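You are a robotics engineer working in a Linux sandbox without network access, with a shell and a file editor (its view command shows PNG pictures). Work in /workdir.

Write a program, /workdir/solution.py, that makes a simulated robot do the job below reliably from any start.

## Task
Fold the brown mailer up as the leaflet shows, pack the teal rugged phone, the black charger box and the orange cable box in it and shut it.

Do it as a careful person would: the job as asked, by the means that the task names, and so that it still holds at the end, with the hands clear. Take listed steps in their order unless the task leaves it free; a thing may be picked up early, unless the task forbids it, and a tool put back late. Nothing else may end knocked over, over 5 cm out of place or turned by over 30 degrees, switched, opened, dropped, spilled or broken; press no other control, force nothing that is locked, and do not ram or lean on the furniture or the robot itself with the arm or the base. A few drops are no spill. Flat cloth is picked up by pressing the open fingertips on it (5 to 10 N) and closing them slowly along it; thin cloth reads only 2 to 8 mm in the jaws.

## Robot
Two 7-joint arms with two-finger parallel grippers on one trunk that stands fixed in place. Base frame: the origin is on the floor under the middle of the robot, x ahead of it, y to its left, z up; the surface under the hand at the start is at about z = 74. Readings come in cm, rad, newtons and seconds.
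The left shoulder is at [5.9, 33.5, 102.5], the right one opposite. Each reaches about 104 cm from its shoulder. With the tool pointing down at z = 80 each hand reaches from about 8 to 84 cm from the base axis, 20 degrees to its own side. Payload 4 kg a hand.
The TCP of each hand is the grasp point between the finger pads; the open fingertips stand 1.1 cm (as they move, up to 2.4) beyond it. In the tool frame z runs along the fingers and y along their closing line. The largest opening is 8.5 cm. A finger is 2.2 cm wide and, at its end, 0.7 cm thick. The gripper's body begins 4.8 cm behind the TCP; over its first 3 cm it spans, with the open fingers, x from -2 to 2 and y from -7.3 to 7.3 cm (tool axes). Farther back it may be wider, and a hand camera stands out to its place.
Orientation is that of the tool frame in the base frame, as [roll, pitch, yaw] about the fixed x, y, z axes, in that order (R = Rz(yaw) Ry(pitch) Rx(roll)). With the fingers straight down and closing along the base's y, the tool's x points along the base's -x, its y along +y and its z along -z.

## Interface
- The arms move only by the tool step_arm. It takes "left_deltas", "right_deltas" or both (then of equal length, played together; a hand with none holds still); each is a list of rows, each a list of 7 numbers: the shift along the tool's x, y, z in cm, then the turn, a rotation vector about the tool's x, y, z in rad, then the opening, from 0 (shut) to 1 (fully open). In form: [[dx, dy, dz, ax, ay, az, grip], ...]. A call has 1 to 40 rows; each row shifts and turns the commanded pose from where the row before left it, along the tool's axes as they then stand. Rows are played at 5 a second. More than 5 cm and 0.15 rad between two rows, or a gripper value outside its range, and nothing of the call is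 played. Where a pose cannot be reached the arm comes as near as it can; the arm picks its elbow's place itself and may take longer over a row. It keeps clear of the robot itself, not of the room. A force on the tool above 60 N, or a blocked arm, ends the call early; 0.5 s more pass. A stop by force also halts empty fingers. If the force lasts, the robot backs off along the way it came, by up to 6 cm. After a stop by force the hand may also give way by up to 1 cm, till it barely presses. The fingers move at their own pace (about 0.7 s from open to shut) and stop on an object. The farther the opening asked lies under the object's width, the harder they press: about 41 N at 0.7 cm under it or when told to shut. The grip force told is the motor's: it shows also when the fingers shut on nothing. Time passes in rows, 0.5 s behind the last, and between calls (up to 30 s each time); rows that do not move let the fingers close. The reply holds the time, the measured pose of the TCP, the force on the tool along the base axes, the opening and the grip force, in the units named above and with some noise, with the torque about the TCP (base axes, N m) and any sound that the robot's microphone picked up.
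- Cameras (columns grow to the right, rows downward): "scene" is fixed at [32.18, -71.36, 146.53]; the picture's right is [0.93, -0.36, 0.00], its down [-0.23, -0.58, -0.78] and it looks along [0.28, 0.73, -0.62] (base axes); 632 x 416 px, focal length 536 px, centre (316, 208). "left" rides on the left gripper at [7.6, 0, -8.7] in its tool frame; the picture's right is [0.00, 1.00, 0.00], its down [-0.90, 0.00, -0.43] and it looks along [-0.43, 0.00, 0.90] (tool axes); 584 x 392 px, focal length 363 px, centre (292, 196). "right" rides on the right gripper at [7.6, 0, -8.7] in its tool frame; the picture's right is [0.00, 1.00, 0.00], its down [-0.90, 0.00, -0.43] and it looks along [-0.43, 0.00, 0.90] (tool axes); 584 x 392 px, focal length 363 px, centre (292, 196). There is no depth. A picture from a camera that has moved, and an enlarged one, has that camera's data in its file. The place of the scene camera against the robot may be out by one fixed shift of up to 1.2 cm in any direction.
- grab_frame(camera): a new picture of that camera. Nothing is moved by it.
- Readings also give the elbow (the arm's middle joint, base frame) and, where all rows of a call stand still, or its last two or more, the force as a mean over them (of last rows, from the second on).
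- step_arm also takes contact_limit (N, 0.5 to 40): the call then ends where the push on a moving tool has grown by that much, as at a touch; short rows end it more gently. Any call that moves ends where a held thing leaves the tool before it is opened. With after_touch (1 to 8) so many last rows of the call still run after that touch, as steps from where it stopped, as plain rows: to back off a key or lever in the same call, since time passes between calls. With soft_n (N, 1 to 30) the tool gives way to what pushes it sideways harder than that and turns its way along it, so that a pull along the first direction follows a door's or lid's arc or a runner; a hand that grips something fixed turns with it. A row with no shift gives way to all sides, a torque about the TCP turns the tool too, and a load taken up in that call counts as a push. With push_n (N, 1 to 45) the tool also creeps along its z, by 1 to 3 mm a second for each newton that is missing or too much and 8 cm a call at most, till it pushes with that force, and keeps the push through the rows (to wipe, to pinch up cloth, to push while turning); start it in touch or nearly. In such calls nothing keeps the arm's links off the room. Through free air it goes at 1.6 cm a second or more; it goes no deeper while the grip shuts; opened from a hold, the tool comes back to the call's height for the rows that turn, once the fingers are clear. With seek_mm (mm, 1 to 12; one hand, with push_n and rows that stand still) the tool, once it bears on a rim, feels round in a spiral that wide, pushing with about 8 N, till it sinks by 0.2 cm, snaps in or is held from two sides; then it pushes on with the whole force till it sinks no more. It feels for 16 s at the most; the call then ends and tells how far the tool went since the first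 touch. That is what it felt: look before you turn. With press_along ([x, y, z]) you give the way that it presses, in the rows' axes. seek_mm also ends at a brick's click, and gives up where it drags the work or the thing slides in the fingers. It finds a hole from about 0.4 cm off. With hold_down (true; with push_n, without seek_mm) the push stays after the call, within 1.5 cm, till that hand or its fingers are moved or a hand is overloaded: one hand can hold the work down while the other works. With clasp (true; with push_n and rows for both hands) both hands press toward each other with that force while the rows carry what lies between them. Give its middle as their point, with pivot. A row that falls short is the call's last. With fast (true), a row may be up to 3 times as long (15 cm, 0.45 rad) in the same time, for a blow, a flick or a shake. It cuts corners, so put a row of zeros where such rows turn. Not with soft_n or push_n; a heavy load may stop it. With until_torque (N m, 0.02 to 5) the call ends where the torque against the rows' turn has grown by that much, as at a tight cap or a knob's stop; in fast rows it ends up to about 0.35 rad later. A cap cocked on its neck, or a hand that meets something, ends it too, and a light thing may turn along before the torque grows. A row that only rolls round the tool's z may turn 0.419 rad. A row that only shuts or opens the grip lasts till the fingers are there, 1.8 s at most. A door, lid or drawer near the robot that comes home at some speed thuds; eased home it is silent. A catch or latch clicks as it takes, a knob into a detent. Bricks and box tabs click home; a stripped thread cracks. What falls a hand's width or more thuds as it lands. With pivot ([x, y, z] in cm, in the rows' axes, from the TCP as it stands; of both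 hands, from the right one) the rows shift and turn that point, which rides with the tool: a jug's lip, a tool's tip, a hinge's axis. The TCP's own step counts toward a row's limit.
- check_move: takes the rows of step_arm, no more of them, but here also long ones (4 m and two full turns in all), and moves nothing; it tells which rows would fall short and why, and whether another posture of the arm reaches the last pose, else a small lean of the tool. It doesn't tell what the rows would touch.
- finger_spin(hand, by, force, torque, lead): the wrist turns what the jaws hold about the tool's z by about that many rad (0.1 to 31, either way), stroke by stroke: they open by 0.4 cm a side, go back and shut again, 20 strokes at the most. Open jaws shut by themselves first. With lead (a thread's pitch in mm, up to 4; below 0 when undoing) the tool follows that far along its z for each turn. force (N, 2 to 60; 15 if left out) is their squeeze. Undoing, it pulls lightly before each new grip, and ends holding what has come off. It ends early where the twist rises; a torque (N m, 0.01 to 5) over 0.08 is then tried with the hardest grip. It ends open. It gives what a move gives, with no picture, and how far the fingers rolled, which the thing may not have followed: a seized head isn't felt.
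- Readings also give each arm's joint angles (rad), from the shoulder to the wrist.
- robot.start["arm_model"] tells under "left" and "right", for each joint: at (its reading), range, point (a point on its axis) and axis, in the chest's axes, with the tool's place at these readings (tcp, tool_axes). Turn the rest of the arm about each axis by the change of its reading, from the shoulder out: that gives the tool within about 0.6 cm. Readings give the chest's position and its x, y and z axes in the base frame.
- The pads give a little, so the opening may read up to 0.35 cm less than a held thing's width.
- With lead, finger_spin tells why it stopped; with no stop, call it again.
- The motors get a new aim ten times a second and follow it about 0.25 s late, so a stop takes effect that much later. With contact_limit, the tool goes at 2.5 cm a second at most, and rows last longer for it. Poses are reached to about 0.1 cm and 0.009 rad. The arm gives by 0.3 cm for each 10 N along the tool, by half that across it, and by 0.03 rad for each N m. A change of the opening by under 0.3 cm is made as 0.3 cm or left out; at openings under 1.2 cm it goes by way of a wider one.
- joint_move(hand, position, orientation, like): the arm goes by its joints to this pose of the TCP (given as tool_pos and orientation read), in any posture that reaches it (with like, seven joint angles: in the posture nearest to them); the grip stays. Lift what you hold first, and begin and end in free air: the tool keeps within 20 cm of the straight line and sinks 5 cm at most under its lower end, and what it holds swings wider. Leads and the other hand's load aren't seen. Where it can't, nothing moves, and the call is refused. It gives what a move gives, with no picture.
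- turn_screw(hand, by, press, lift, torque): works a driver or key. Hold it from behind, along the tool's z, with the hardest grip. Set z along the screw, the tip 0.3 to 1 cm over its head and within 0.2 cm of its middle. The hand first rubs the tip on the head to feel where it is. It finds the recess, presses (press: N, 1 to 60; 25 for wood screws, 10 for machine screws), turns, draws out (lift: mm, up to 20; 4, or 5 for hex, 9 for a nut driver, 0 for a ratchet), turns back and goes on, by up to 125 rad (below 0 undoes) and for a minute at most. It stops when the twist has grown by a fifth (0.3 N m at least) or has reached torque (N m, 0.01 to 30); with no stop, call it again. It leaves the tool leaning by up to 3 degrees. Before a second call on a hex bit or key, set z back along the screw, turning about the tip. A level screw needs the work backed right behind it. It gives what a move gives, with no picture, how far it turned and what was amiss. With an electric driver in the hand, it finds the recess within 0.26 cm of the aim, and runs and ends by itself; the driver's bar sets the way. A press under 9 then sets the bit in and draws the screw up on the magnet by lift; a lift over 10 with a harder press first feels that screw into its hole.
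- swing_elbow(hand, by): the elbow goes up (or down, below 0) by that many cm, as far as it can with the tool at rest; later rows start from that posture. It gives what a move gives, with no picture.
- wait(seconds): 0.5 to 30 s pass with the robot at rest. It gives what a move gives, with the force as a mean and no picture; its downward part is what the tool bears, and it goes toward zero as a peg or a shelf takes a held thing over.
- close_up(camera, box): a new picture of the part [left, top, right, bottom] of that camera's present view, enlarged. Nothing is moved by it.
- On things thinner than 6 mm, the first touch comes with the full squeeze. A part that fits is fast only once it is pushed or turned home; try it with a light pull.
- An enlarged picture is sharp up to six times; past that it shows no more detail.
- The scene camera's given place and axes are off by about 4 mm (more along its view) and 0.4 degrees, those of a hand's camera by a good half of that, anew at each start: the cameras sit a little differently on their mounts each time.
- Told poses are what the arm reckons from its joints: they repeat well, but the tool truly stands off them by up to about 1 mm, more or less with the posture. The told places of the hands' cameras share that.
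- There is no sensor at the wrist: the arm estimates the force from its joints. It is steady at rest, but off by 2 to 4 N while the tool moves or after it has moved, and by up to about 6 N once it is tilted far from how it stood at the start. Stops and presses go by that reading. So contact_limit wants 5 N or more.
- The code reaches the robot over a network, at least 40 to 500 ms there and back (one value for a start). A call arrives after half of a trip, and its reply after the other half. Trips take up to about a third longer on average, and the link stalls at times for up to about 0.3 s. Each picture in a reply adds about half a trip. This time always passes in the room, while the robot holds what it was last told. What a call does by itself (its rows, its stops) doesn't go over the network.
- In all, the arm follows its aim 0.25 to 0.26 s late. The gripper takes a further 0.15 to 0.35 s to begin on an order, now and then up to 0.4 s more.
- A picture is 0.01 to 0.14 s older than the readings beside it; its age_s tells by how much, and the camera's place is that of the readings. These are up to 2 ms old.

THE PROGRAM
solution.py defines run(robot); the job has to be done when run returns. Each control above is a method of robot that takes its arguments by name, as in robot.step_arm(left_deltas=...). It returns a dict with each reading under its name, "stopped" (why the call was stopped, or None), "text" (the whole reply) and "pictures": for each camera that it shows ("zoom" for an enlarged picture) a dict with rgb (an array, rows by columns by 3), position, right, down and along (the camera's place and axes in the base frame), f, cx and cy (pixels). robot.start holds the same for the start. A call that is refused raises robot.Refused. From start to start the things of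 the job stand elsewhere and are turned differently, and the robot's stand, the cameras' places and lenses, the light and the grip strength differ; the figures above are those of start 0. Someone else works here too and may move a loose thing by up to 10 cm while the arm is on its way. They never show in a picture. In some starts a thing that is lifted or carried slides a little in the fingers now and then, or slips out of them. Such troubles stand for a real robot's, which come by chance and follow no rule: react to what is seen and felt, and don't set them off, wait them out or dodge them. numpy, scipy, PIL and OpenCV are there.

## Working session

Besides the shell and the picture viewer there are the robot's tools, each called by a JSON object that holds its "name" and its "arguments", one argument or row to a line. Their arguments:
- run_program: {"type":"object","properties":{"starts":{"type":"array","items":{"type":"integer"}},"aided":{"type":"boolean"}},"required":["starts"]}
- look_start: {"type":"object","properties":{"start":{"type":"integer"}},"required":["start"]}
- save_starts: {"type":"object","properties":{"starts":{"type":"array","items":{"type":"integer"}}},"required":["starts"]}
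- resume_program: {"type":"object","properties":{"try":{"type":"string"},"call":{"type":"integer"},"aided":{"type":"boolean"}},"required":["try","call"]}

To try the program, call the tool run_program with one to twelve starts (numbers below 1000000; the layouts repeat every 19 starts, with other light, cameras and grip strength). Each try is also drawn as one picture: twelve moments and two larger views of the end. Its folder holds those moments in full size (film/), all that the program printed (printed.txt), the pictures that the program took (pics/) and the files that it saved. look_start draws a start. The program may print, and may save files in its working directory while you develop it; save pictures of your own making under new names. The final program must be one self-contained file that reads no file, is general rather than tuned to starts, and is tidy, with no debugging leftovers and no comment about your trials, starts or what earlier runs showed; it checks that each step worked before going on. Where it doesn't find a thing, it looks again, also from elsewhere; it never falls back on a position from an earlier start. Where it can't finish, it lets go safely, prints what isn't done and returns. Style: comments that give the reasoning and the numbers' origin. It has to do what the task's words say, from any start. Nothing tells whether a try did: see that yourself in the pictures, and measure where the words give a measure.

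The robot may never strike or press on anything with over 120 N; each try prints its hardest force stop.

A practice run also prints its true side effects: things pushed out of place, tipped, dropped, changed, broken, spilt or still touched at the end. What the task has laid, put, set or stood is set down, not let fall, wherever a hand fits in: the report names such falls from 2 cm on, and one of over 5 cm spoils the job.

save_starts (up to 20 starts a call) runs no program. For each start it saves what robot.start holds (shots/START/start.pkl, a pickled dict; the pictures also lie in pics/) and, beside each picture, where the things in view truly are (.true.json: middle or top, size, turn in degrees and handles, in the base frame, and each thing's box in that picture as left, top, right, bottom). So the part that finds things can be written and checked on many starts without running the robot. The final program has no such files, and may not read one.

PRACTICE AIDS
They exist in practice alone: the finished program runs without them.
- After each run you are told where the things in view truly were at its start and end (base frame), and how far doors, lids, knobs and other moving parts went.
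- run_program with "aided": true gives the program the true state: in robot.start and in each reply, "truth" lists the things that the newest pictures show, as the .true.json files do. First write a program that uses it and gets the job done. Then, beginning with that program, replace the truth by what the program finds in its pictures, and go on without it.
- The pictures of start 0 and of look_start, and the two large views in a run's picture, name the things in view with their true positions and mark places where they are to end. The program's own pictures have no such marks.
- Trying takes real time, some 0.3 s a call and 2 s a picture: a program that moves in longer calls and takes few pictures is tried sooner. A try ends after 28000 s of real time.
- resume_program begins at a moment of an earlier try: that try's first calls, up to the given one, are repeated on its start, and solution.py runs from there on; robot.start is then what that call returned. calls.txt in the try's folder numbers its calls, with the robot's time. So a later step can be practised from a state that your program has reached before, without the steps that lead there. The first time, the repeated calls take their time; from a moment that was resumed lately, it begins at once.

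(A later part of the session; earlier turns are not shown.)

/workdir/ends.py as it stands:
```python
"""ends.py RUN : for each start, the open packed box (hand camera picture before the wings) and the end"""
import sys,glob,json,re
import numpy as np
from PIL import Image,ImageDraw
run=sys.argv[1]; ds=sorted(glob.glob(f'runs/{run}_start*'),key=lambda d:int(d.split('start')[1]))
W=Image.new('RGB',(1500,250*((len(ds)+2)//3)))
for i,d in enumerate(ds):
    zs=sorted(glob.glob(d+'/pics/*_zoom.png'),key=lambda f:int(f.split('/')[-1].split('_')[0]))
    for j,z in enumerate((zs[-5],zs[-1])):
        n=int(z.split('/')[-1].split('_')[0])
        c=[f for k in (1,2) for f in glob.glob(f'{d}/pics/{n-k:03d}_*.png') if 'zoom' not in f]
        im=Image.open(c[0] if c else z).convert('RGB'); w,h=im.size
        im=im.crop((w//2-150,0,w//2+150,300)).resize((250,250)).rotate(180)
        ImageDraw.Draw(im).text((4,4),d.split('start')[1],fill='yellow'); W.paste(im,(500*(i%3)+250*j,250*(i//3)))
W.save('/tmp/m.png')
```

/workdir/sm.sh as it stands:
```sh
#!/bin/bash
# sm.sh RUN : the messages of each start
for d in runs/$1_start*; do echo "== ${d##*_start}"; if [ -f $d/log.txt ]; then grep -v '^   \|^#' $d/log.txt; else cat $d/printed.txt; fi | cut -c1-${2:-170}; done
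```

```bash
cd /workdir && ./sm.sh 051 | head -120
```

```text
== 32
== 36
== 37
packing the black charger box: the black charger box slipped out
== 38
packing the teal rugged phone: the teal rugged phone slipped out
== 39
== 40
== 43
== 44
packing the orange cable box: the orange cable box is not in the fingers
== 45
packing the black charger box: the black charger box is not seen where it was
== 46
== 48
packing the orange cable box: the orange cable box slipped out
packing the orange cable box: the orange cable box slipped out
== 49
packing the teal rugged phone: the teal rugged phone is not seen where it was
```

```bash
cd /workdir && python3 ends.py 051; ls
```

```text
__pycache__
dev
dry.py
ed.py
ends.py
hov.py
layouts.pkl
lg.sh
log.jsonl
mk.sh
mont.py
mvf.sh
off.py
ortho.py
pics
res.py
runs
shotlib.py
shots
sm.sh
solution.py
src
start0
tv.py
```

View /tmp/m.png

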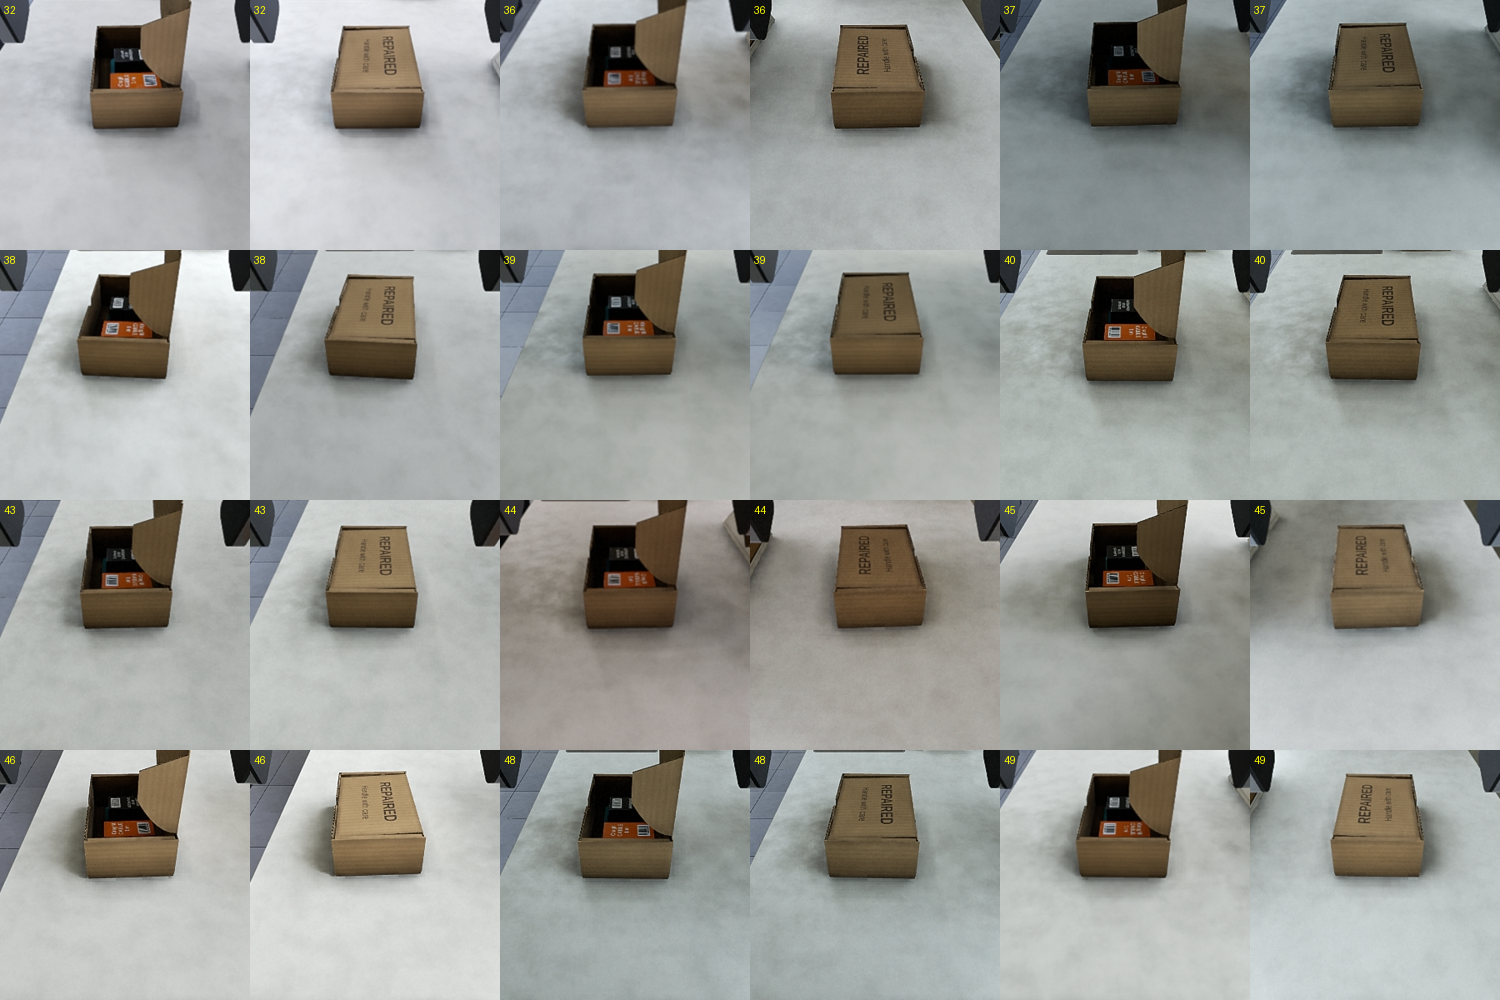

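```bash
cd /workdir && wc -l src/*.py && cat src/d_job.py | head -420
```

```text
  152 src/a_shapes.py
  289 src/b_vision.py
  236 src/c_motion.py
  809 src/d_job.py
   93 src/dbg.py
    6 src/x1.py
   22 src/x2.py
   30 src/x3.py
   22 src/xr.py
 1659 total


# ------------------------------------------------------------------------------- the work bench

MIDDLE = 5.0             # the flat blank fits a circle of 25 cm radius about this Y
WALL_TOP = CARD + OUTER  # the height of a finished side wall


def choices(name, *angles):
    return [{name: angle} for angle in angles]


class Bench:
    """What is known of the things on the table, and the skills that all steps share."""

    def __init__(self, robot):
        self.link = Link(robot)
        self.hands = {s: Hand(self.link, s) for s in NAME}
        self.errors = {camera: np.zeros(7) for camera in CAMERA_SPREAD}
        self.state = {'x': 48.0, 'y': 0.0, 'yaw': -90.0}  # the middle of the reach, until the mailer is found
        self.scene, self.views, self.edge = None, [], None
        self.items = {}       # the states of the items on the table
        self.doubted = {}     # the places where a close look did not confirm them
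        self.lifted = set()   # the panels that no longer lie flat on the table
        self.brought = set()  # the items that have been carried to the box
        self.packed = set()
        self.holder = None    # the side of the hand that presses the mailer down
        self.parked = set()   # the sides whose hands are at their watch posts

    @property
    def box(self):
        return Frame(self.state)

    @property
    def worker(self):
        """The free hand's side; of two, that whose shoulder is farther off, as a near wrist has no room."""
        return -self.holder if self.holder else RIGHT if self.state['y'] > -1 else LEFT

    def angle(self, crease):
        return self.state.get(crease, 0.0)

    def use(self, side):
        """The hand of that side, about to leave its watch post."""
        self.parked.discard(side)
        return self.hands[side]

    # ---- looking

    def view(self, camera):
        return View(camera, self.link.call('grab_frame', camera=camera)['pictures'][camera],
                    self.link.read, self.errors[camera])

    def close_view(self, point, span=70):
        """A close-up of the scene camera, `span` cm wide round a point."""
        (u, v), depth = self.scene.project(point)
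        width, height = self.scene.size
        zoom = min(1.0, span * self.scene.f / depth / width)
        w, h = width * zoom / 2, height * zoom / 2
        u, v = np.clip(u, w, width - w), np.clip(v, h, height - h)
        reply = self.link.call('close_up', camera='scene', box=[int(u - w), int(v - h), int(u + w), int(v + h)])
        return View('scene', reply['pictures']['zoom'], self.link.read, self.errors['scene'])

    def watch_pose(self, side, dx=0.0):
        """Beside the mailer and 26 cm up, looking in at it from where the arm is out of the other's way."""
        p = vec(np.clip(self.state['x'], 40, 56) + dx, np.clip(self.state['y'], -10, 10) - 30 * side, TABLE + 26)
        return Pose(p, aim(vec(0, 0.53 * side, -1), -side * Y), 1.0)

    def park(self, side):
        if side not in self.parked:
            hand = self.hands[side]
            try:
                hand.jump(self.watch_pose(side))
            except Snag:
                hand.travel(self.watch_pose(side))
            if hand.pose.grip < 1:
                hand.grip(1.0, hold=0)
            self.parked.add(side)

    def look(self, *guesses, around=False):
        """Find the mailer anew. Each guess is a list of crease settings, of which the best is taken.

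        With `around`, or if need be, the free hands also look from further forward and back."""
        for offsets in ((-14, 14), (-7, 7)) if around else ((), (-14, 14)):
            self.views = []
            for side in self.parked:
                for dx in (*offsets, 0):
                    if offsets:
                        self.hands[side].travel(self.watch_pose(side, dx))
                    self.views.append(self.view(NAME[side]))
            self.views.append(self.close_view(self.box.origin + 4 * Z))
            state, agreed = self.explain(self.state, guesses)
            if agreed < 0.75:
                # Someone may have moved it, but will not have turned it round.
                starts = [start for start in search_mailer(self.views, self.state)
                          if abs(wrap(start['yaw'] - self.state['yaw'])) < 75]
                for other, share in (self.explain(start, guesses) for start in starts):
                    if share > agreed + 0.05:
                        state, agreed = other, share
            if agreed > 0.55:
                break
        if agreed < 0.4:
            raise GiveUp('the mailer is not to be seen as it should be')
        self.state = state

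    def explain(self, state, guesses):
        state = fit(self.views, MAILER, state, reaches=(3, 1.5))[0]
        for guess in guesses:
            state = best_match(self.views, MAILER, [{**state, **setting} for setting in guess])
        # A panel that stands up leans a little more or less with every touch; a flat one stays flat.
        loose = [name for name in ('front', 'back', 'flap', 'left wing', 'right wing') if state.get(name)]
        if state.get('left outer') == state.get('right outer') == 90:
            loose = ['lid'] + [name for name in loose if name not in ('front', 'back')]
        return fit(self.views, MAILER, state, loose)

    def survey(self):
        """Find the blank, the table's edge and the items, and learn how the cameras sit."""
        start = self.link.robot.start
        first = [View(camera, start['pictures'][camera], start, self.errors[camera]) for camera in self.errors]
        self.scene = first[0]
        for dx in (3, 13, -6):
            for side, hand in self.hands.items():
                hand.jump(self.watch_pose(side, dx))
            views = [self.view(camera) for camera in self.errors]
            found = [fit(views, MAILER, state, reaches=(3, 1.5)) for state in search_mailer(views, {})]
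            self.state, agreed = max(found, key=lambda result: result[1])
            # The first pictures, from other angles, help unless the blank was moved since.
            before = fit(first, MAILER, self.state, reaches=(3, 1.5))[0]
            still = apart(before, self.state) < 1.2
            self.views = views + (first if still else [])
            self.state, agreed = fit(self.views, MAILER, self.state, reaches=(2.5, 1.5, 0.7, 0.35), calibrate=True)
            self.edge = find_table_edge(views, self.box.origin[0] + 5 * self.box.R[0, 1] - 8)
            if agreed > 0.6 and self.edge:
                break
        else:
            raise GiveUp('the flat mailer was not found')
        self.scan(views, [PHONE, CHARGER, CABLE])

    def scan(self, views, items):
        """Search the table for these items, with more and more pictures from 40 cm above it."""
        for x, y in ((26, 34), (26, 18), (18, 46), (35, 28), (12, 28)):
            for side in self.hands:
                # Shut fingers hide the least.
                p = vec(min(self.edge[0], 32) + x, -y * side, TABLE + 32)
                self.use(side).travel(Pose(p, aim(vec(0, -0.15 * side, -1), -side * Y), 0.0))
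                views = [*views, self.view(NAME[side])]
            # The mailer hides what is behind it, and its shady inside would pass for black or orange.
            masked = [view.without(MAILER.solids(self.state)) for view in views]
            for item in items:
                self.items[item] = self.items.get(item) or self.spot_item(masked, item)
            if all(self.items[item] for item in items):
                break
        for side in self.hands:
            self.park(side)

    def spot_item(self, views, item):
        """Where the item lies on the table, or None. The phone's screen is not taken for the black box."""
        def score(state, agreed):
            # A part of something larger has the colour round it, too. Glare may leave a box only its sides' colour.
            inside, around = colour_shares(views, item, state)
            return agreed - around if inside > 0.2 else 0

        starts = search_item(views, item, self.edge[0])
        if item is CHARGER and self.items.get(PHONE):
            starts = [start for start in starts if apart(start, self.items[PHONE]) > 4]
        found = [fit(views, item, {**start, 'yaw': start['yaw'] + k}, least=45)
                 for start in starts for k in (0, 45, 90, 135)]
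        best = max(found, key=lambda result: score(*result))
        # The items score 0.7 to 1; the other things on the table stay under 0.6.
        return best[0] if score(*best) > 0.65 else None

    # ---- holding the mailer down

    def holds(self, side, point):
        """Whether that hand presses on the mailer at this point."""
        hand = self.hands[side]
        return self.holder == side and hand.force[2] > 15 and np.linalg.norm(self.box.local(hand.tip) - point) < 1.8

    def pin(self, side, x, y, force=30, push=-Z):
        """Hold the mailer down with the shut fingertips on its floor. With 30 N the table and the
        finger together bear 25 N sideways."""
        self.hold_mailer(side, vec(x, y, 0.6), 0.38, force, push)

    def pin_wall(self):
        """Hold the packed box down by the top of a side wall.

        The hand leans just enough for the lid to pass it. Friction is 0.5, so its sloping tip
        would slide off the wall's edge unless it also pressed a little inward."""
        side = -self.worker
        self.hold_mailer(side, vec(10.3 * side, -1, WALL_TOP - 0.3), 0.36, 30, -Z - 0.15 * side * X)

    def hold_mailer(self, side, point, lean, force, push):
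        if self.holds(side, point):
            return
        self.unpin()
        hand = self.use(side)
        spot = self.box.tip(point + 0.7 * Z, aim(vec(-lean * side, 0, -1), side * X))
        hand.travel(spot.drawn_back(14).shifted(self.box.R @ vec(10 * side, -2, 3)), spot.drawn_back(10))
        hand.move(spot)
        if not hand.lower(1.6):
            raise Snag('the finger found nothing to press on')
        hand.hold_down(force, self.box.R @ push)
        self.holder = side
        self.look()
        if not self.holds(side, point):
            raise Snag('the mailer was not where the finger came down')

    def unpin(self):
        if self.holder:
            hand, self.holder = self.hands[self.holder], None
            hand.lift_off(-6 * hand.pose.R[:, 2])
            hand.move(hand.pose.drawn_back(6), hand.pose.drawn_back(10).shifted(self.box.R @ vec(12 * hand.side, -2, 2)))
            self.park(hand.side)

    def clear_hands(self):
        """Set down what is carried, open the fingers a little and take both hands straight back and away."""
        for side in sorted(self.hands, key=lambda s: s == self.holder):
            hand = self.hands[side]
            if side not in self.parked:
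                try:
                    hand.sync()
                    if hand.load:
                        hand.load = None
                        hand.lower(12, limit=8, step=0.5)
                    hand.grip(min(1.0, hand.width / OPENING + 0.12))
                    hand.move(hand.pose.drawn_back(7), step=2)
                    hand.move(hand.pose.shifted(max(0, TABLE + 22 - hand.tip[2]) * Z + self.box.R @ vec(8 * side, 0, 0)))
                    self.park(side)
                except Snag as snag:
                    print(f'While clearing the hands: {snag}')
        self.holder = None

    def step(self, name, action, check, tries=5):
        """Do the action until the check finds it done."""
        def attempt(part):
            try:
                return part()
            except Snag as snag:
                print(f'{name}: {snag}')
                self.clear_hands()

        for _ in range(tries):
            attempt(action)
            if attempt(check):
                return
        raise GiveUp(f'{name} did not work')

    # ---- laying the blank square

    def best_place(self, depth):
        """The square place `depth` cm from the table's edge, as central as the items leave room for."""
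        edge, slope = self.edge
        swings = abs(wrap(slope - 90 - self.state['yaw'])) > 40

        def cost(state):
            crowding = 0.0
            for item, found in self.items.items():
                if found:
                    x, y, _ = (np.array([Frame(state).local(corner) for corner in item.solids(found)[0]])).T
                    # The side flaps and the finger that lifts them; the ears, the lid and its wings.
                    gap = np.minimum(np.maximum(abs(x) - 25.5, abs(y) - 8), np.maximum(abs(x) - 16, abs(y - 8) - 21))
                    if swings:
                        gap = np.hypot(x, y - MIDDLE) - 25
                    crowding += max(0, 1.5 - gap.min())
            return abs(state['y']) + 5 * crowding

        return min(({'x': edge + depth - y * np.tan(np.radians(slope)), 'y': y, 'yaw': slope - 90}
                    for y in np.arange(-10, 10.1, 1.0)), key=cost)

    def slide_to(self, goal):
        """Slide the mailer under a fingertip of each hand."""
        self.unpin()
        # The hands keep to their own sides through a turn of 75 degrees; more takes another stroke.
        angle = np.clip(wrap(goal['yaw'] - self.state['yaw']), -75, 75)
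        start, end = (Frame(state).origin + MIDDLE * Frame(state).R[:, 1] for state in (self.state, goal))
        # The tips grip little better than the table, so the card follows only 0.6 of their way.
        # They start early and end late to make up for it, by the 2 cm that the panels have room for.
        way = abs(angle) / 3 + np.linalg.norm(end - start)
        lead, states = min(0.3, 2 / way), []
        for t in np.linspace(-lead, 1 + lead, int(min(34, way)) + 6):
            # A wide turn is made mostly at the goal, where there is room for it.
            turned, shifted = (t * abs(t), min(1, 2 * t)) if abs(angle) > 40 else (t, t)
            yaw = self.state['yaw'] + angle * turned
            x, y, _ = start + (end - start) * shifted - MIDDLE * turn(Z, yaw)[:, 1]
            states.append({'x': x, 'y': y, 'yaw': yaw})
        # The table rubs at the pressed panel's corners, so only a press on the outermost small
        # panels has the leverage to turn the blank: side flaps, front ears, wings or the lid's flap.
        spots = [vec(19.5 * s, 0, 0) for s in NAME]
        if not self.angle('front'):
            spots += [vec(x * s, y, 0) for s in NAME for x, y in ((12, -8.5), (11.3, 19), (0, 26))]
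        rows = {}
        for side in self.hands:
            hand = self.use(side)
            spot = max(spots, key=lambda spot: -side * (turn(Z, self.state['yaw'] + angle / 2) @ spot)[1])
            # Leaning and turned a little, the shut fingers touch with one corner only, and so can swivel.
            # Near the robot and far from it they lean more, which keeps the wrist within the arm's span.
            tips = np.array([Frame(state).origin + Frame(state).R @ spot for state in states])
            pitch = 0.3 * ramp(tips[:, 0].max(), 68, 80) - 0.4 * ramp(tips[:, 0].min(), 38, 22)
            R = aim(vec(pitch, 0.18 * side, -1), vec(0.5, -side, 0))
            path = [Pose(tip - R[:, 2] * tip_reach(0), R, 0.0) for tip in tips]
            hand.travel(path[0].shifted(vec(0, -5 * side, 16)), path[0].shifted(6 * Z))
            hand.move(path[0].shifted(1.4 * Z))
            hand.lower(1.5)
            # The stop leaves 0.15 cm of air, and the arm gives 0.3 cm for 10 N: this presses with 10 N.
            height = (hand.pose.p - path[0].p)[2] - 0.5
            rows[side] = [pose.shifted(height * Z) for pose in path]
        self.link.call('step_arm', **self.hands[LEFT].rows(rows[LEFT]), **self.hands[RIGHT].rows(rows[RIGHT]))
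        self.state.update(states[len(states) * 3 // 4])  # a guess, for the next look to start from
        for side, hand in self.hands.items():
            hand.sync()
            hand.move(hand.pose.shifted(6 * Z), hand.pose.shifted(vec(0, -5 * side, 16)))
        for side in self.hands:
            self.park(side)

    def square_up(self, depth, leeway):
        def there():
            return (abs(self.state['x'] - goal['x']) < leeway and abs(self.state['y'] - goal['y']) < 3
                    and abs(wrap(self.state['yaw'] - goal['yaw'])) < 6)

        def check():
            self.look()
            return there()

        goal = self.best_place(depth)
        if not there():
            self.step('laying the blank square', lambda: self.slide_to(goal), check, 9)


# -------------------------------------------------------------------------------------- the job

LID_HINGE = Crease((0, FLOOR_Y + 0.04, CARD / 2 + BACK), Y)  # its angles count from the level, like the back wall's


def ear_crease(side, wall_angle, radius=3.0):
    """A back ear's crease, `radius` cm up the back wall."""
    wall = Crease((EAR_X * side, FLOOR_Y, CARD / 2), Y)
    return Crease(wall.at(wall_angle, radius, 0), side * X, wall.normal(wall_angle)), wall.along(wall_angle)


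class Job(Bench):
    """The leaflet's steps. A crease keeps about 0.6 of a bend beyond 12 degrees, and 0.65 if the bend
    is held for some seconds; so each is bent to about 150 degrees to stay at a right angle."""

    def lift_edge(self, hand, name, crease, length, camera, overlap=1.0):
        """Raise a flat panel: a pad on the table presses into its free edge and lifts it by friction.

        Each cm of overlap presses with 13 N. The panel falls back to 18 degrees, which lets a finger
        in under it. Returns the tool's axes."""
        R = aim(-Z - 0.12 * crease.flat, camera)

        def pad(angle, radius, height):
            return self.box.pad(crease.point * (1, 1, 0) + radius * crease.along(angle) + height * Z, R, 0.6, crease.flat)

        hand.travel(pad(0, length + 0.8, 9))
        for radius in length - overlap - vec(0, 0.3, 0.6):
            if name in self.lifted:
                break
            hand.move(pad(0, length + 0.7, 0.6))
            hand.lower(1.2, limit=5, step=0.2)
            table = 0.6 + (hand.pose.p - pad(0, length, 0.6).p)[2]
            hand.move(pad(0, radius, table - 0.12), step=0.6)
            hand.move(*[pad(a, radius, table + 0.6 * np.sin(np.radians(a))) for a in (3, 6, 10, 15, 21, 28, 35, 42)])
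            if hand.force @ self.box.R @ crease.flat > 4:
                self.lifted.add(name)
            hand.move(pad(0, length + 0.8, 3.2))
        if name not in self.lifted:
            raise Snag('the edge kept sliding off the finger')
        return R

    # ---- front and back walls

    def pin_flat_blank(self):
        """Returns the working hand."""
        # The finger that lifts the front wall needs table 14 cm before the floor's middle; any more
        # margin would be taken from the room behind the lid.
        self.square_up(16, 1.5)
        side = self.worker
        # That lift pushes with up to 20 N, and card that jerks under the finger trips the robot's 60 N
        # stop. So the hold is firmer here, and the arm, which is soft sideways, is braced beforehand.
        self.pin(-side, -2 * side, 3, 38, -Z - 0.3 * Y)
        return self.use(side)

    def fold_front_wall(self):
        hand = self.pin_flat_blank()
        box, s = self.box, hand.side
        # The lift pushes nearly in line with the holder, so that the blank doesn't turn.
        # This crease is the longest, and needs the most friction.
        R = self.lift_edge(hand, 'front', Crease((3 * s, -FLOOR_Y, CARD / 2), -Y), FRONT, -s * X, overlap=1.15)
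        wall = Crease((7.5 * s, -FLOOR_Y, CARD / 2), -Y)

        def push(angle):
            # Leaning outward keeps this hand clear of the holder while the wall passes over the floor.
            leant = aim(vec(-s * (0.1 + 0.3 * ramp(angle, 40, 130)), 0.1, -1), -s * X)
            return box.pad(wall.at(angle, 5.8) + leant[:, 2] if angle <= 90 else wall.at(angle, 4.8), leant, 0.6, -Y)

        hand.move(box.pad(vec(7.5 * s, -12.8, 0.7), R, 0.6, -Y),
                  *map(push, (14, 22, 30, 42, 56, 72, 90, 105, 120, 132, 140, 156)), hold=7)
        hand.move(*map(push, (135, 120, 100, 90)),
                  *[push(90).shifted(box.R @ vec(x * s, y, z)) for x, y, z in ((0, -1, 0), (1, -1, 4), (12, 9, 15))])
        # The ears were bent back against the side flaps meanwhile, and keep some of that.
        self.state.update({'front': 85, 'left front ear': -13, 'right front ear': -13})
        self.park(s)

    def front_wall_stands(self):
        self.look(choices('front', 85, 70, 55, 35, 18, 0))
        return self.angle('front') > 70

    def fold_back_wall(self):
        """The back wall has no free edge, so it is turned by an ear, lid and all."""
        hand = self.pin_flat_blank()
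        box, s, out = self.box, hand.side, hand.side * X
        flat = Crease((EAR_X * s, 8.6, CARD / 2), out)
        self.lift_edge(hand, f'{NAME[s]} back ear', flat, EAR, Y)
        # Leaning towards the lid keeps the hand off the table later on; far out, the arm is too short for much.
        lean = 0.58 - 0.2 * ramp(self.state['x'], 48, 53)

        def axes(wall_angle, ear_angle):
            ear, up = ear_crease(s, wall_angle)
            return aim(-ear.along(ear_angle) - lean * up, up)

        def hold(wall_angle, ear_angle, grip=0.0, depth=2.8, radius=3.0):
```

```bash
cd /workdir && sed -n 420,809p src/d_job.py
```

```text
        def hold(wall_angle, ear_angle, grip=0.0, depth=2.8, radius=3.0):
            ear = ear_crease(s, wall_angle, radius)[0]
            return box.tip(ear.at(ear_angle, depth, 0), axes(wall_angle, ear_angle), grip)

        leant, ear = axes(0, 75), ear_crease(s, 0)[0]
        hand.move(box.pad(vec(15.3 * s, 8.3, 1), leant, 0.5, out),
                  *[box.pad(flat.at(angle, 5) + leant[:, 2], leant, 0.5, out) for angle in (22, 30, 42, 56, 70)],
                  box.pad(ear.at(75, 3.8), leant, 0.3, out), box.pad(ear.at(75, 2.8), leant, 0.2, out))
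        hand.move(hold(0, 75), hold=0.4)
        hand.pinch()
        self.unpin()
        # The ear is straightened on the way, which keeps the hand off the table and the lid.
        hand.move(*[hold(*angles) for angles in ((10, 70), (20, 62), (30, 54), (45, 42), (60, 30), (75, 18), (90, 8),
                                                 (105, -2), (120, -10), (135, -16), (152, -28))], hold=7)
        hand.move(hold(130, -14), hold(115, -6), hold(100, 0), hold(85, 5))
        hand.grip(0.4, hold=0.4)
        hand.move(hold(85, 5, 0.4, depth=8, radius=6), hold(85, 5, 0.4, depth=12, radius=12))
        self.state.update({'back': 85, f'{NAME[s]} back ear': 5, f'{NAME[-s]} back ear': -13})
        self.park(s)

    def back_wall_stands(self):
        self.look(choices('back', 85, 70, 55, 35, 18, 0))
        return self.angle('back') > 70

    # ---- ears and side walls

    def fold_ears(self, side):
        # With the lid up, the mailer can go to 47 cm from the robot, where the wrists have the most room.
        if not self.holder:
            self.square_up(np.clip(48.5 - self.edge[0], 14, 26), 3)
        self.pin(-side, -3 * side, -1)
        hand, box = self.use(side), self.box
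        # At the back the hand leans out from under the lid's wing.
        for f, name, fingers in ((1, 'back', vec(-0.65 * side, 0.35, -1)), (-1, 'front', vec(-0.15 * side, 0, -1))):
            R, ear = aim(fingers, side * X), Crease((EAR_X * side, FLOOR_Y * f, 3.4), side * X, -f * Y)

            def push(angle):
                # Past a right angle the wall gives way outward, by about 1.2 cm at the end.
                point = ear.at(angle, 4) + f * Y * max(0, angle - 100) / 50
                # The corner of the shut fingers touches, not their middle.
                return box.tip(point - R[:, :2] @ ((1.1, 0.75) * np.clip(4 * ear.normal(angle) @ R[:, :2], -1, 1)), R)

            hand.travel(box.tip(vec(19 * side, 6 * f, 9), R))
            # The finger goes wide round the ear's end, which lies up to 2.5 cm out if its wall leans.
            hand.move(box.tip(vec(18 * side, 11.3 * f, 3.4), R), box.tip(vec(13.5 * side, 11.3 * f, 3.4), R),
                      *map(push, (-35, *range(0, 141, 20), 152, 160)), hold=2)
            hand.move(*map(push, (145, 125, 112)), push(112).drawn_back(6))
            self.state[f'{NAME[side]} {name} ear'] = 90
        hand.move(box.tip(vec(22 * side, 0, 16), box.R.T @ hand.pose.R))
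        self.park(side)

    def erect_walls(self, s):
        """Creasing the ears leaves the front and back walls leaning out; push them upright."""
        hand, box = self.use(s), self.box
        front, back = aim(vec(-0.15 * s, 0, -1), s * X), aim(vec(-0.7 * s, -0.1, -1), s * X)
        way = [(front, 7, -10.5, 4.5), (front, 7, -6.5, 4.5), (front, 7, -9, 5), (front, 12, -9, 10),
               (back, 19, 0, 13), (back, 18, 15, 13), (back, 12, 15, 13), (back, 12, 8, 13), (back, 12, 5.4, 13),
               (back, 12, 8.5, 13), (back, 19, 8.5, 13), (back, 22, 0, 16)]
        hand.travel(box.tip(vec(16 * s, -11, 13), front), box.tip(vec(7 * s, -11, 9), front))
        hand.move(*[box.tip(vec(x * s, y, z), R) for R, x, y, z in way])
        self.state.update(front=87, back=87)
        self.park(s)

    def ears_are_in(self, side):
        ears = [f'{NAME[side]} {wall} ear' for wall in ('front', 'back')]
        self.look(choices('front', 85, 75, 65), choices('back', 85, 75, 65), *[choices(ear, 90, 45, 10, -13) for ear in ears],
                  around=True)
        return all(self.angle(ear) > 60 for ear in ears)

    def stand_side_flap(self, hand):
        """Raise a side flap so that it stays in the air, and break its two close creases."""
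        box, side, out = self.box, hand.side, hand.side * X
        wall = Crease((FLOOR_X * side, 0, CARD / 2), out)
        R = self.lift_edge(hand, f'{hand.name} flap', wall.next(0, OUTER + TOP / 2), INNER + TOP / 2, -Y)

        def push(outer, inner, overlap=0.9):
            """A pad behind the flap's end, with its outer strip and the two others bent by these angles."""
            return box.pad(wall.next(outer, OUTER + TOP / 2).at(inner, INNER) + overlap * R[:, 2], R, 0.6, out)

        def pad(x, z):
            return box.pad(vec(x * side, 0, z), R, 0.6, out)

        hand.move(pad(23.6, 0.15), push(0, 10), push(0, 20), push(3, 32), push(12, 36), push(25, 36), push(40, 34),
                  push(55, 30, 1.2), push(70, 25, 1.5), push(86, 20, 1.5),
                  # A crease gives way at 15 degrees, and the first one to do so would take the whole
                  # fold. A push 1.5 cm from them has 1.4 times the leverage on the lower one.
                  pad(9.4, 9.8), pad(9.6, 8.6), pad(8.9, 8.4), pad(8.2, 7.9), pad(8.9, 8.4), pad(10.3, 9),
                  pad(14, 10), pad(21, 9), pad(22, 13))

    def fold_side_wall(self, side):
        self.link.heard = ''
        self.pin(-side, -3.5 * side, -1)
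        # The ears rise into the side wall's way if the front or back wall leans by more than 6 degrees.
        for _ in range(3):
            if min(self.angle('front'), self.angle('back')) < 85:
                self.erect_walls(side)
                self.look(choices('front', 87, 80, 72), choices('back', 87, 80, 72))
        hand, box, R = self.use(side), self.box, aim(vec(0, 0.08, -1), -Y)

        def fork(x, z, grip=0.73, lean=0):
            """The inner pad at (x, z), then leant outward about the wall's foot."""
            foot, tilt = vec(FLOOR_X * side, -0.3, 0), turn(side * Y, lean)
            return box.pad(foot + tilt @ vec((x - FLOOR_X) * side, 0, z), tilt @ R, grip, -side * X)

        if self.angle(f'{hand.name} inner') < 40:
            self.stand_side_flap(hand)
            # The inner finger rolls the flap's end over, which also brings the wall upright.
            hand.move(*[fork(*way) for way in ((22, 13), (21.5, 7.5), (19, 7.5), (17, 9), (14, 10.5), (10.8, 11),
                                               (9.3, 10.7), (7.7, 9.8), (6.5, 8.4), (6, 6.9), (6.1, 5.5))])
        else:
            # A wall that did not lock has sprung out by 40 degrees, curled; it is taken as it leans.
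            hand.travel(fork(6.1, 16, 0.62, 40))
            hand.move(fork(6.1, 8, 0.62, 40), *[fork(6.1, 5.3, 0.62, lean) for lean in (40, 30, 20, 10, 0)], step=1.5)
        self.state.update(self.side_wall(side, 50, 50, 50))
        hand.move(*[fork(6.4, z) for z in (4.2, 3, 1.8, 0.7)])
        for grip in (0.5, 0.35, 0.25, 0.17, 0, 0.3):
            hand.move(box.tip(vec(9.5 * side, -0.3, 0.7), R, grip), hold=0.4)
        hand.move(box.tip(vec(9.5 * side, -0.3, 12), R, 0.3))
        # A push on the wall's top squares it and snaps its two tabs into the floor's slots.
        hand.move(box.tip(vec(9.45 * side, -0.5, 12), R), box.tip(vec(9.45 * side, -0.5, WALL_TOP + 1), R))
        hand.lower(1.6)
        hand.press(25, seconds=1.6)
        hand.lift_off(4 * Z)
        hand.move(box.tip(vec(22 * side, -5, 16), R))
        self.state.update(self.side_wall(side, 90, 90, 90), front=89, back=89)
        self.park(side)

    @staticmethod
    def side_wall(side, *angles):
        return {f'{NAME[side]} {strip}': angle for strip, angle in zip(('outer', 'top', 'inner'), angles)}

    def side_wall_is_locked(self, side):
        self.look([self.side_wall(side, *angles) for angles in
                   ((0, 0, 0), (0, 5, 12), (45, 20, 12), (50, 50, 50), (50, 30, 75), (90, 90, 90))])
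        return 'click' in self.link.heard and self.angle(f'{NAME[side]} outer') > 80

    # ---- packing

    def recheck(self, hand, item, state, leeway):
        """The item's exact place, from the hand above it."""
        self.views = [self.view(hand.name).without(MAILER.solids(self.state))]
        found, agreed = fit(self.views, item, state, reaches=(2.5, 1.5, 0.7, 0.35))
        # The phone's long sides would agree even if it had been moved along them, so its ends must too.
        if agreed > (0.85 if item is PHONE else 0.6) and apart(found, state) < leeway:
            return found
        # If a new search has led back to a doubted place, it is this picture that is at fault, as with glare.
        if item in self.doubted and apart(self.doubted[item], state) < 1.2:
            return state
        self.doubted[item] = state
        raise Snag(f'the {item.name} is not seen where it was')

    def pick(self, item):
        """Take the item from the table, across its width. Returns the hand and its pitch against the item."""
        narrow, wide = item.width / OPENING, min(1.0, (item.width + 2.5) / OPENING)

        def grasp(above):
            place = Frame(state)
            way = np.sign(place.R[:, 1] @ turn(Z, hand.away(place.origin)) @ X)
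            return hand.within_reach(place.tip((item.held_at + above) * Z, aim(-Z, way * Y), narrow))._replace(grip=wide)

        # From here on its place counts as unknown, so that after any mishap it is searched for.
        state = self.items.pop(item)
        hand = self.use(LEFT if state['y'] > self.state['y'] else RIGHT)
        # It is checked from 13 cm above and again from 5 cm, as someone may move it meanwhile.
        # Beyond these leeways the outline may have caught only a part of it.
        for above, leeway in ((13, 2.5), (5, 1.2)):
            hand.travel(grasp(above))
            state = self.recheck(hand, item, state, leeway)
        hand.travel(grasp(0).shifted(4 * Z))
        hand.move(grasp(0), step=0.5, contact_limit=10)
        if hand.pose.p[2] > grasp(0).p[2] + 0.6:
            raise Snag(f'a finger came down on the {item.name}')
        hand.grip((item.width - 1) / OPENING, hold=0.8)
        if abs(hand.width - item.width) > 0.4:
            raise Snag(f'the {item.name} is not in the fingers')
        hand.load = item
        pitch = np.degrees(np.arcsin(hand.pose.R[2, 0]))
        # Up and out, so that the gripper passes the lid's wings, which reach 14 cm to the sides.
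        out = max(0, 24 - hand.side * self.box.local(hand.tip)[0])
        hand.move(hand.pose.shifted(3 * Z), hand.pose.shifted(self.box.R @ vec(out * hand.side, -2, 8.5)))
        return hand, pitch

    def pack(self, item, x, y, floor, across):
        """Lay the item at (x, y) on a surface `floor` cm high, lengthwise or across the box."""
        self.unpin()
        if not self.items.get(item):
            self.look()
            self.scan([*self.views, self.view('scene')], [item])
        if not self.items[item]:
            if item not in self.brought:
                raise GiveUp(f'the {item.name} was not found')
            # It left the fingers over the box and is nowhere on the table, so it lies inside.
            self.packed.add(item)
            return
        hand, pitch = self.pick(item)
        s = hand.side

        def carry(x, y, z):
            R = aim(-Z, -Y if across else s * X) @ turn(Y, pitch)
            return self.box.tip(vec(x, y, z + item.held_at), R, item.width / OPENING)._replace(grip=hand.pose.grip)

        hand.travel(carry(23 * s, -5, 8.5))
        # If its place is taken, the one opposite is free.
        for x in (x, x, -x):
            self.look()
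            self.brought.add(item)
            # It comes in from the front, since the lid's wings still stand out at the back.
            hand.travel(carry(x, -4, 8.5))
            hand.move(carry(x, -1.3, 7.5), carry(x, y, floor + 2.5), hold=0.4)
            hand.lower(floor + 2.6, limit=8, step=0.3)
            self.look()
            miss = self.box.local(hand.tip) - vec(x, y, floor + item.held_at)
            # Spread round the phone, the fingers' links meet the walls up to 1.4 cm before it is down.
            if np.linalg.norm(miss[:2]) < 2 and miss[2] < 1.6:
                break
            hand.move(hand.pose.shifted((9.5 - hand.tip[2] + TABLE) * Z), step=2)
        else:
            raise Snag(f'the {item.name} would not go into its place')
        hand.load = None
        self.packed.add(item)
        hand.move(hand.pose.shifted(0.1 * Z)._replace(grip=(item.width + 0.6) / OPENING), hold=0.8)
        hand.move(hand.pose.shifted(5 * Z), step=2)
        hand.move(*[hand.pose.shifted(self.box.R @ way) for way in (vec(0, -1.5, 3), vec(0, -5.5, 5), vec(22 * s, -5.5, 8))])
        self.park(s)

    def is_packed(self, item):
        """Whether it was in the fingers until it was seen and felt to lie in its place."""
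        self.look()
        return item in self.packed

    # ---- the lid

    def lid_grip(self, side, lid, flap, radius, grip):
        """The tool from above on the flap's middle, `radius` cm from its crease."""
        crease = LID_HINGE.next(lid, LID)
        # The deep grip needs the flap's room between the fingers; the shallow one leans to spare the wrist.
        R = aim(-crease.along(flap) - (0.3 if radius < 0 else 0.55) * side * X, side * X)
        return self.box.tip(crease.at(flap, radius, 0) + 1.5 * side * X, R, grip)

    @property
    def lid_angle(self):
        return self.angle('back') + self.angle('lid')

    def take_lid(self, side, radius):
        hand = self.use(side)
        grasp = self.lid_grip(side, self.lid_angle, self.angle('flap'), radius, 0.7)
        above = grasp.drawn_back(9 - radius)
        hand.travel(above.shifted(self.box.R @ vec(10 * side, -2, 0)), above)
        hand.move(grasp)
        hand.pinch()
        return hand

    def leave_lid(self, hand):
        hand.grip(0.4, hold=0.4)
        hand.move(hand.pose.drawn_back(9), hand.pose.drawn_back(9).shifted(self.box.R @ vec(12 * hand.side, -2, 0)))
        self.park(hand.side)

    def fold_wing(self, side):
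        """The other hand holds the lid by its flap: the packed box would slide at 1 N."""
        holder, hand, box, lid = self.take_lid(-side, -1), self.use(side), self.box, self.lid_angle
        wing = Crease(LID_HINGE.at(lid, 6.5, 0) + WING_X * side * X, side * X, LID_HINGE.normal(lid))
        R = aim(vec(-side, 0.1, -0.7), side * X)

        def push(angle):
            return box.tip(wing.at(angle, 4, CARD / 2 + 0.75 * abs(wing.normal(angle) @ R[:, 1])), R)

        hand.travel(box.tip(wing.at(-25, 12) + 4 * Z, R))
        hand.move(*map(push, (-35, 0, 20, 40, 60, 80, 100, 120, 135, 148, 160)), hold=4)
        hand.move(*map(push, (148, 135, 115, 95)), push(95).shifted(box.R @ vec(14 * side, 0, 7)))
        self.state[f'{NAME[side]} wing'] = 90
        self.park(side)
        self.leave_lid(holder)

    def wing_is_in(self, side):
        self.look(choices(f'{NAME[side]} wing', 0, 30, 55, 75, 90))
        return self.angle(f'{NAME[side]} wing') > 80

    def bend_flap(self):
        """Bend the flap to 75 degrees, of which it keeps 36. The lid leans back meanwhile, to keep it unbent."""
        self.pin_wall()
        s, lid = self.worker, self.lid_angle
        hand = self.take_lid(s, 2)
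        hand.move(*[self.lid_grip(s, lid - flap / 6, flap, 2, 0) for flap in (15, 30, 45, 60, 75)], hold=0.6)
        hand.move(self.lid_grip(s, lid - 4, 55, 2, 0), self.lid_grip(s, lid - 1, 36, 2, 0))
        if hand.width < 0.15:
            raise Snag('the flap slid out of the fingers')
        self.state['flap'] = 36
        self.leave_lid(hand)

    def flap_is_bent(self):
        """Whether it stayed in the fingers through the bend, and no picture shows it straight again."""
        self.look()
        return self.angle('flap') > 18

    def tuck_flap(self, hand, axes):
        """One finger of the open hand bends the flap in while it brings the lid down; the other ends the job."""
        s, box, grip = hand.side, self.box, 0.85
        hinge = Crease(LID_HINGE.point - 1.5 * s * X, Y)
        lid, flap = self.lid_angle, min(36, self.angle('flap'))

        def on_flap(lid, flap):
            return hinge.next(lid, LID).at(flap, 3.6)

        def lead(share):
            """Until the flap is level it is the finger's outer side that touches it."""
            angle, bend = lid + share * (148 - lid), flap + share * (45 - flap)
            return box.pad(on_flap(angle, bend) + 0.75 * ramp(angle + bend, 185, 165) * Y, axes(), grip, -Y)

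        def straddle(lid, flap, gap=0.0):
            """The front pad on the flap and the rear fingertip `gap` cm over the lid."""
            front, span = on_flap(lid, flap), grip * OPENING + 0.7
            offset = front - hinge.at(lid, 0, CARD / 2 + gap)
            across = offset @ hinge.normal(lid)
            line = -across * hinge.normal(lid) - np.sqrt(span ** 2 - across ** 2) * hinge.along(lid)
            return box.pad(front, axes(line[2] / line[1]), grip, -Y)

        behind = lead(0).shifted(-1.3 * box.R @ hinge.normal(lid + flap))
        hand.travel(behind.shifted(box.R @ vec(14 * s, 1, 5.5)), behind.shifted(box.R @ vec(s, 1, 4.5)))
        hand.move(behind, *map(lead, np.linspace(0.12, 1, 8)), step=2.5)
        # At 32 degrees over the box the flap's edge swings in clear of the front wall.
        hand.move(*[box.pad(on_flap(148, bend), axes(), grip, -Y) for bend in (60, 75, 90, 100)],
                  straddle(149, 112, 0.2), straddle(155, 111), straddle(160, 108), step=0.7)
        R = box.R.T @ hand.pose.R
        rear = box.local(hand.pose.p) + R[:, 2] * tip_reach(grip) + R[:, 1] * np.sign(R[1, 1]) * grip * OPENING / 2
        hand.move(box.pad(rear, R, 1.0, Y), hold=0.4)
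        hand.move(*[box.pad(hinge.at(angle, radius), R, 1.0, Y) for angle, radius in ((165, 4.8), (172, 5.6), (177, 6.5), (180, 7))],
                  step=0.5)
        hand.move(hand.pose.shifted(Z), step=0.3)
        hand.move(hand.pose.shifted(4 * Z), step=1)

    def shut_lid(self):
        def axes(slope=0.0):
            return aim(vec(-0.2 * s, slope, -1), s * X)

        self.pin_wall()
        s, box = self.worker, self.box
        hand = self.use(s)
        # A lid that stays lower than 20 degrees over the box has its flap in already.
        if self.lid_angle < 160:
            self.tuck_flap(hand, axes)
        else:
            hand.travel(box.tip(vec(14 * s, -4, 16), axes()))
        # Press it home at its front edge, long enough for its crease to set.
        hand.move(box.tip(vec(0, -4, 12), axes()))
        if not hand.lower(7, limit=10, step=0.5):
            raise Snag('the lid was not under the finger')
        hand.press(15, seconds=7)
        hand.move(hand.pose.shifted(2 * Z), step=0.4)
        hand.lift_off(2 * Z)
        hand.move(hand.pose.shifted(box.R @ vec(16 * s, 0, 8)))
        self.state.update(lid=90, flap=90)
        self.park(s)
        self.unpin()

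    def lid_is_shut(self):
        self.look([{'lid': lid, 'flap': flap} for lid in (0, 30, 55) for flap in (35, 65)]
                  + [{'lid': lid, 'flap': 90} for lid in (65, 80, 90)])
        return self.angle('lid') > 85

    def steps(self):
        """The leaflet's steps in their order, each with its action and its check."""
        def both(name, action, check, first):
            return [(name.format(NAME[s]), partial(action, s), partial(check, s)) for s in (first, -first)]

        # The three don't fit side by side with room for the fingers, so the boxes go across the phone.
        on_phone = CARD + PHONE.height
        places = {PHONE: (0, -0.3, CARD, False), CHARGER: (-3.2, 0, on_phone, True), CABLE: (3.2, 0, on_phone, True)}
        return [('folding up the front wall', self.fold_front_wall, self.front_wall_stands),
                ('folding up the back wall', self.fold_back_wall, self.back_wall_stands),
                *both('folding in the {} ears', self.fold_ears, self.ears_are_in, RIGHT),
                *both('locking the {} wall', self.fold_side_wall, self.side_wall_is_locked, LEFT),
                *[(f'packing the {item.name}', partial(self.pack, item, *place), partial(self.is_packed, item))
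                  for item, place in places.items()],
                *both('folding in the {} wing', self.fold_wing, self.wing_is_in, RIGHT),
                ('bending the flap', self.bend_flap, self.flap_is_bent),
                ('shutting the lid', self.shut_lid, self.lid_is_shut)]


def run(robot):
    job = Job(robot)
    steps = job.steps()
    try:
        job.survey()
        while steps:
            job.step(*steps[0])
            steps.pop(0)
    except (GiveUp, Snag) as trouble:
        print(f'Stopped: {trouble}. Not done: {", ".join(name for name, _, _ in steps)}.')
    finally:
        job.clear_hands()
```

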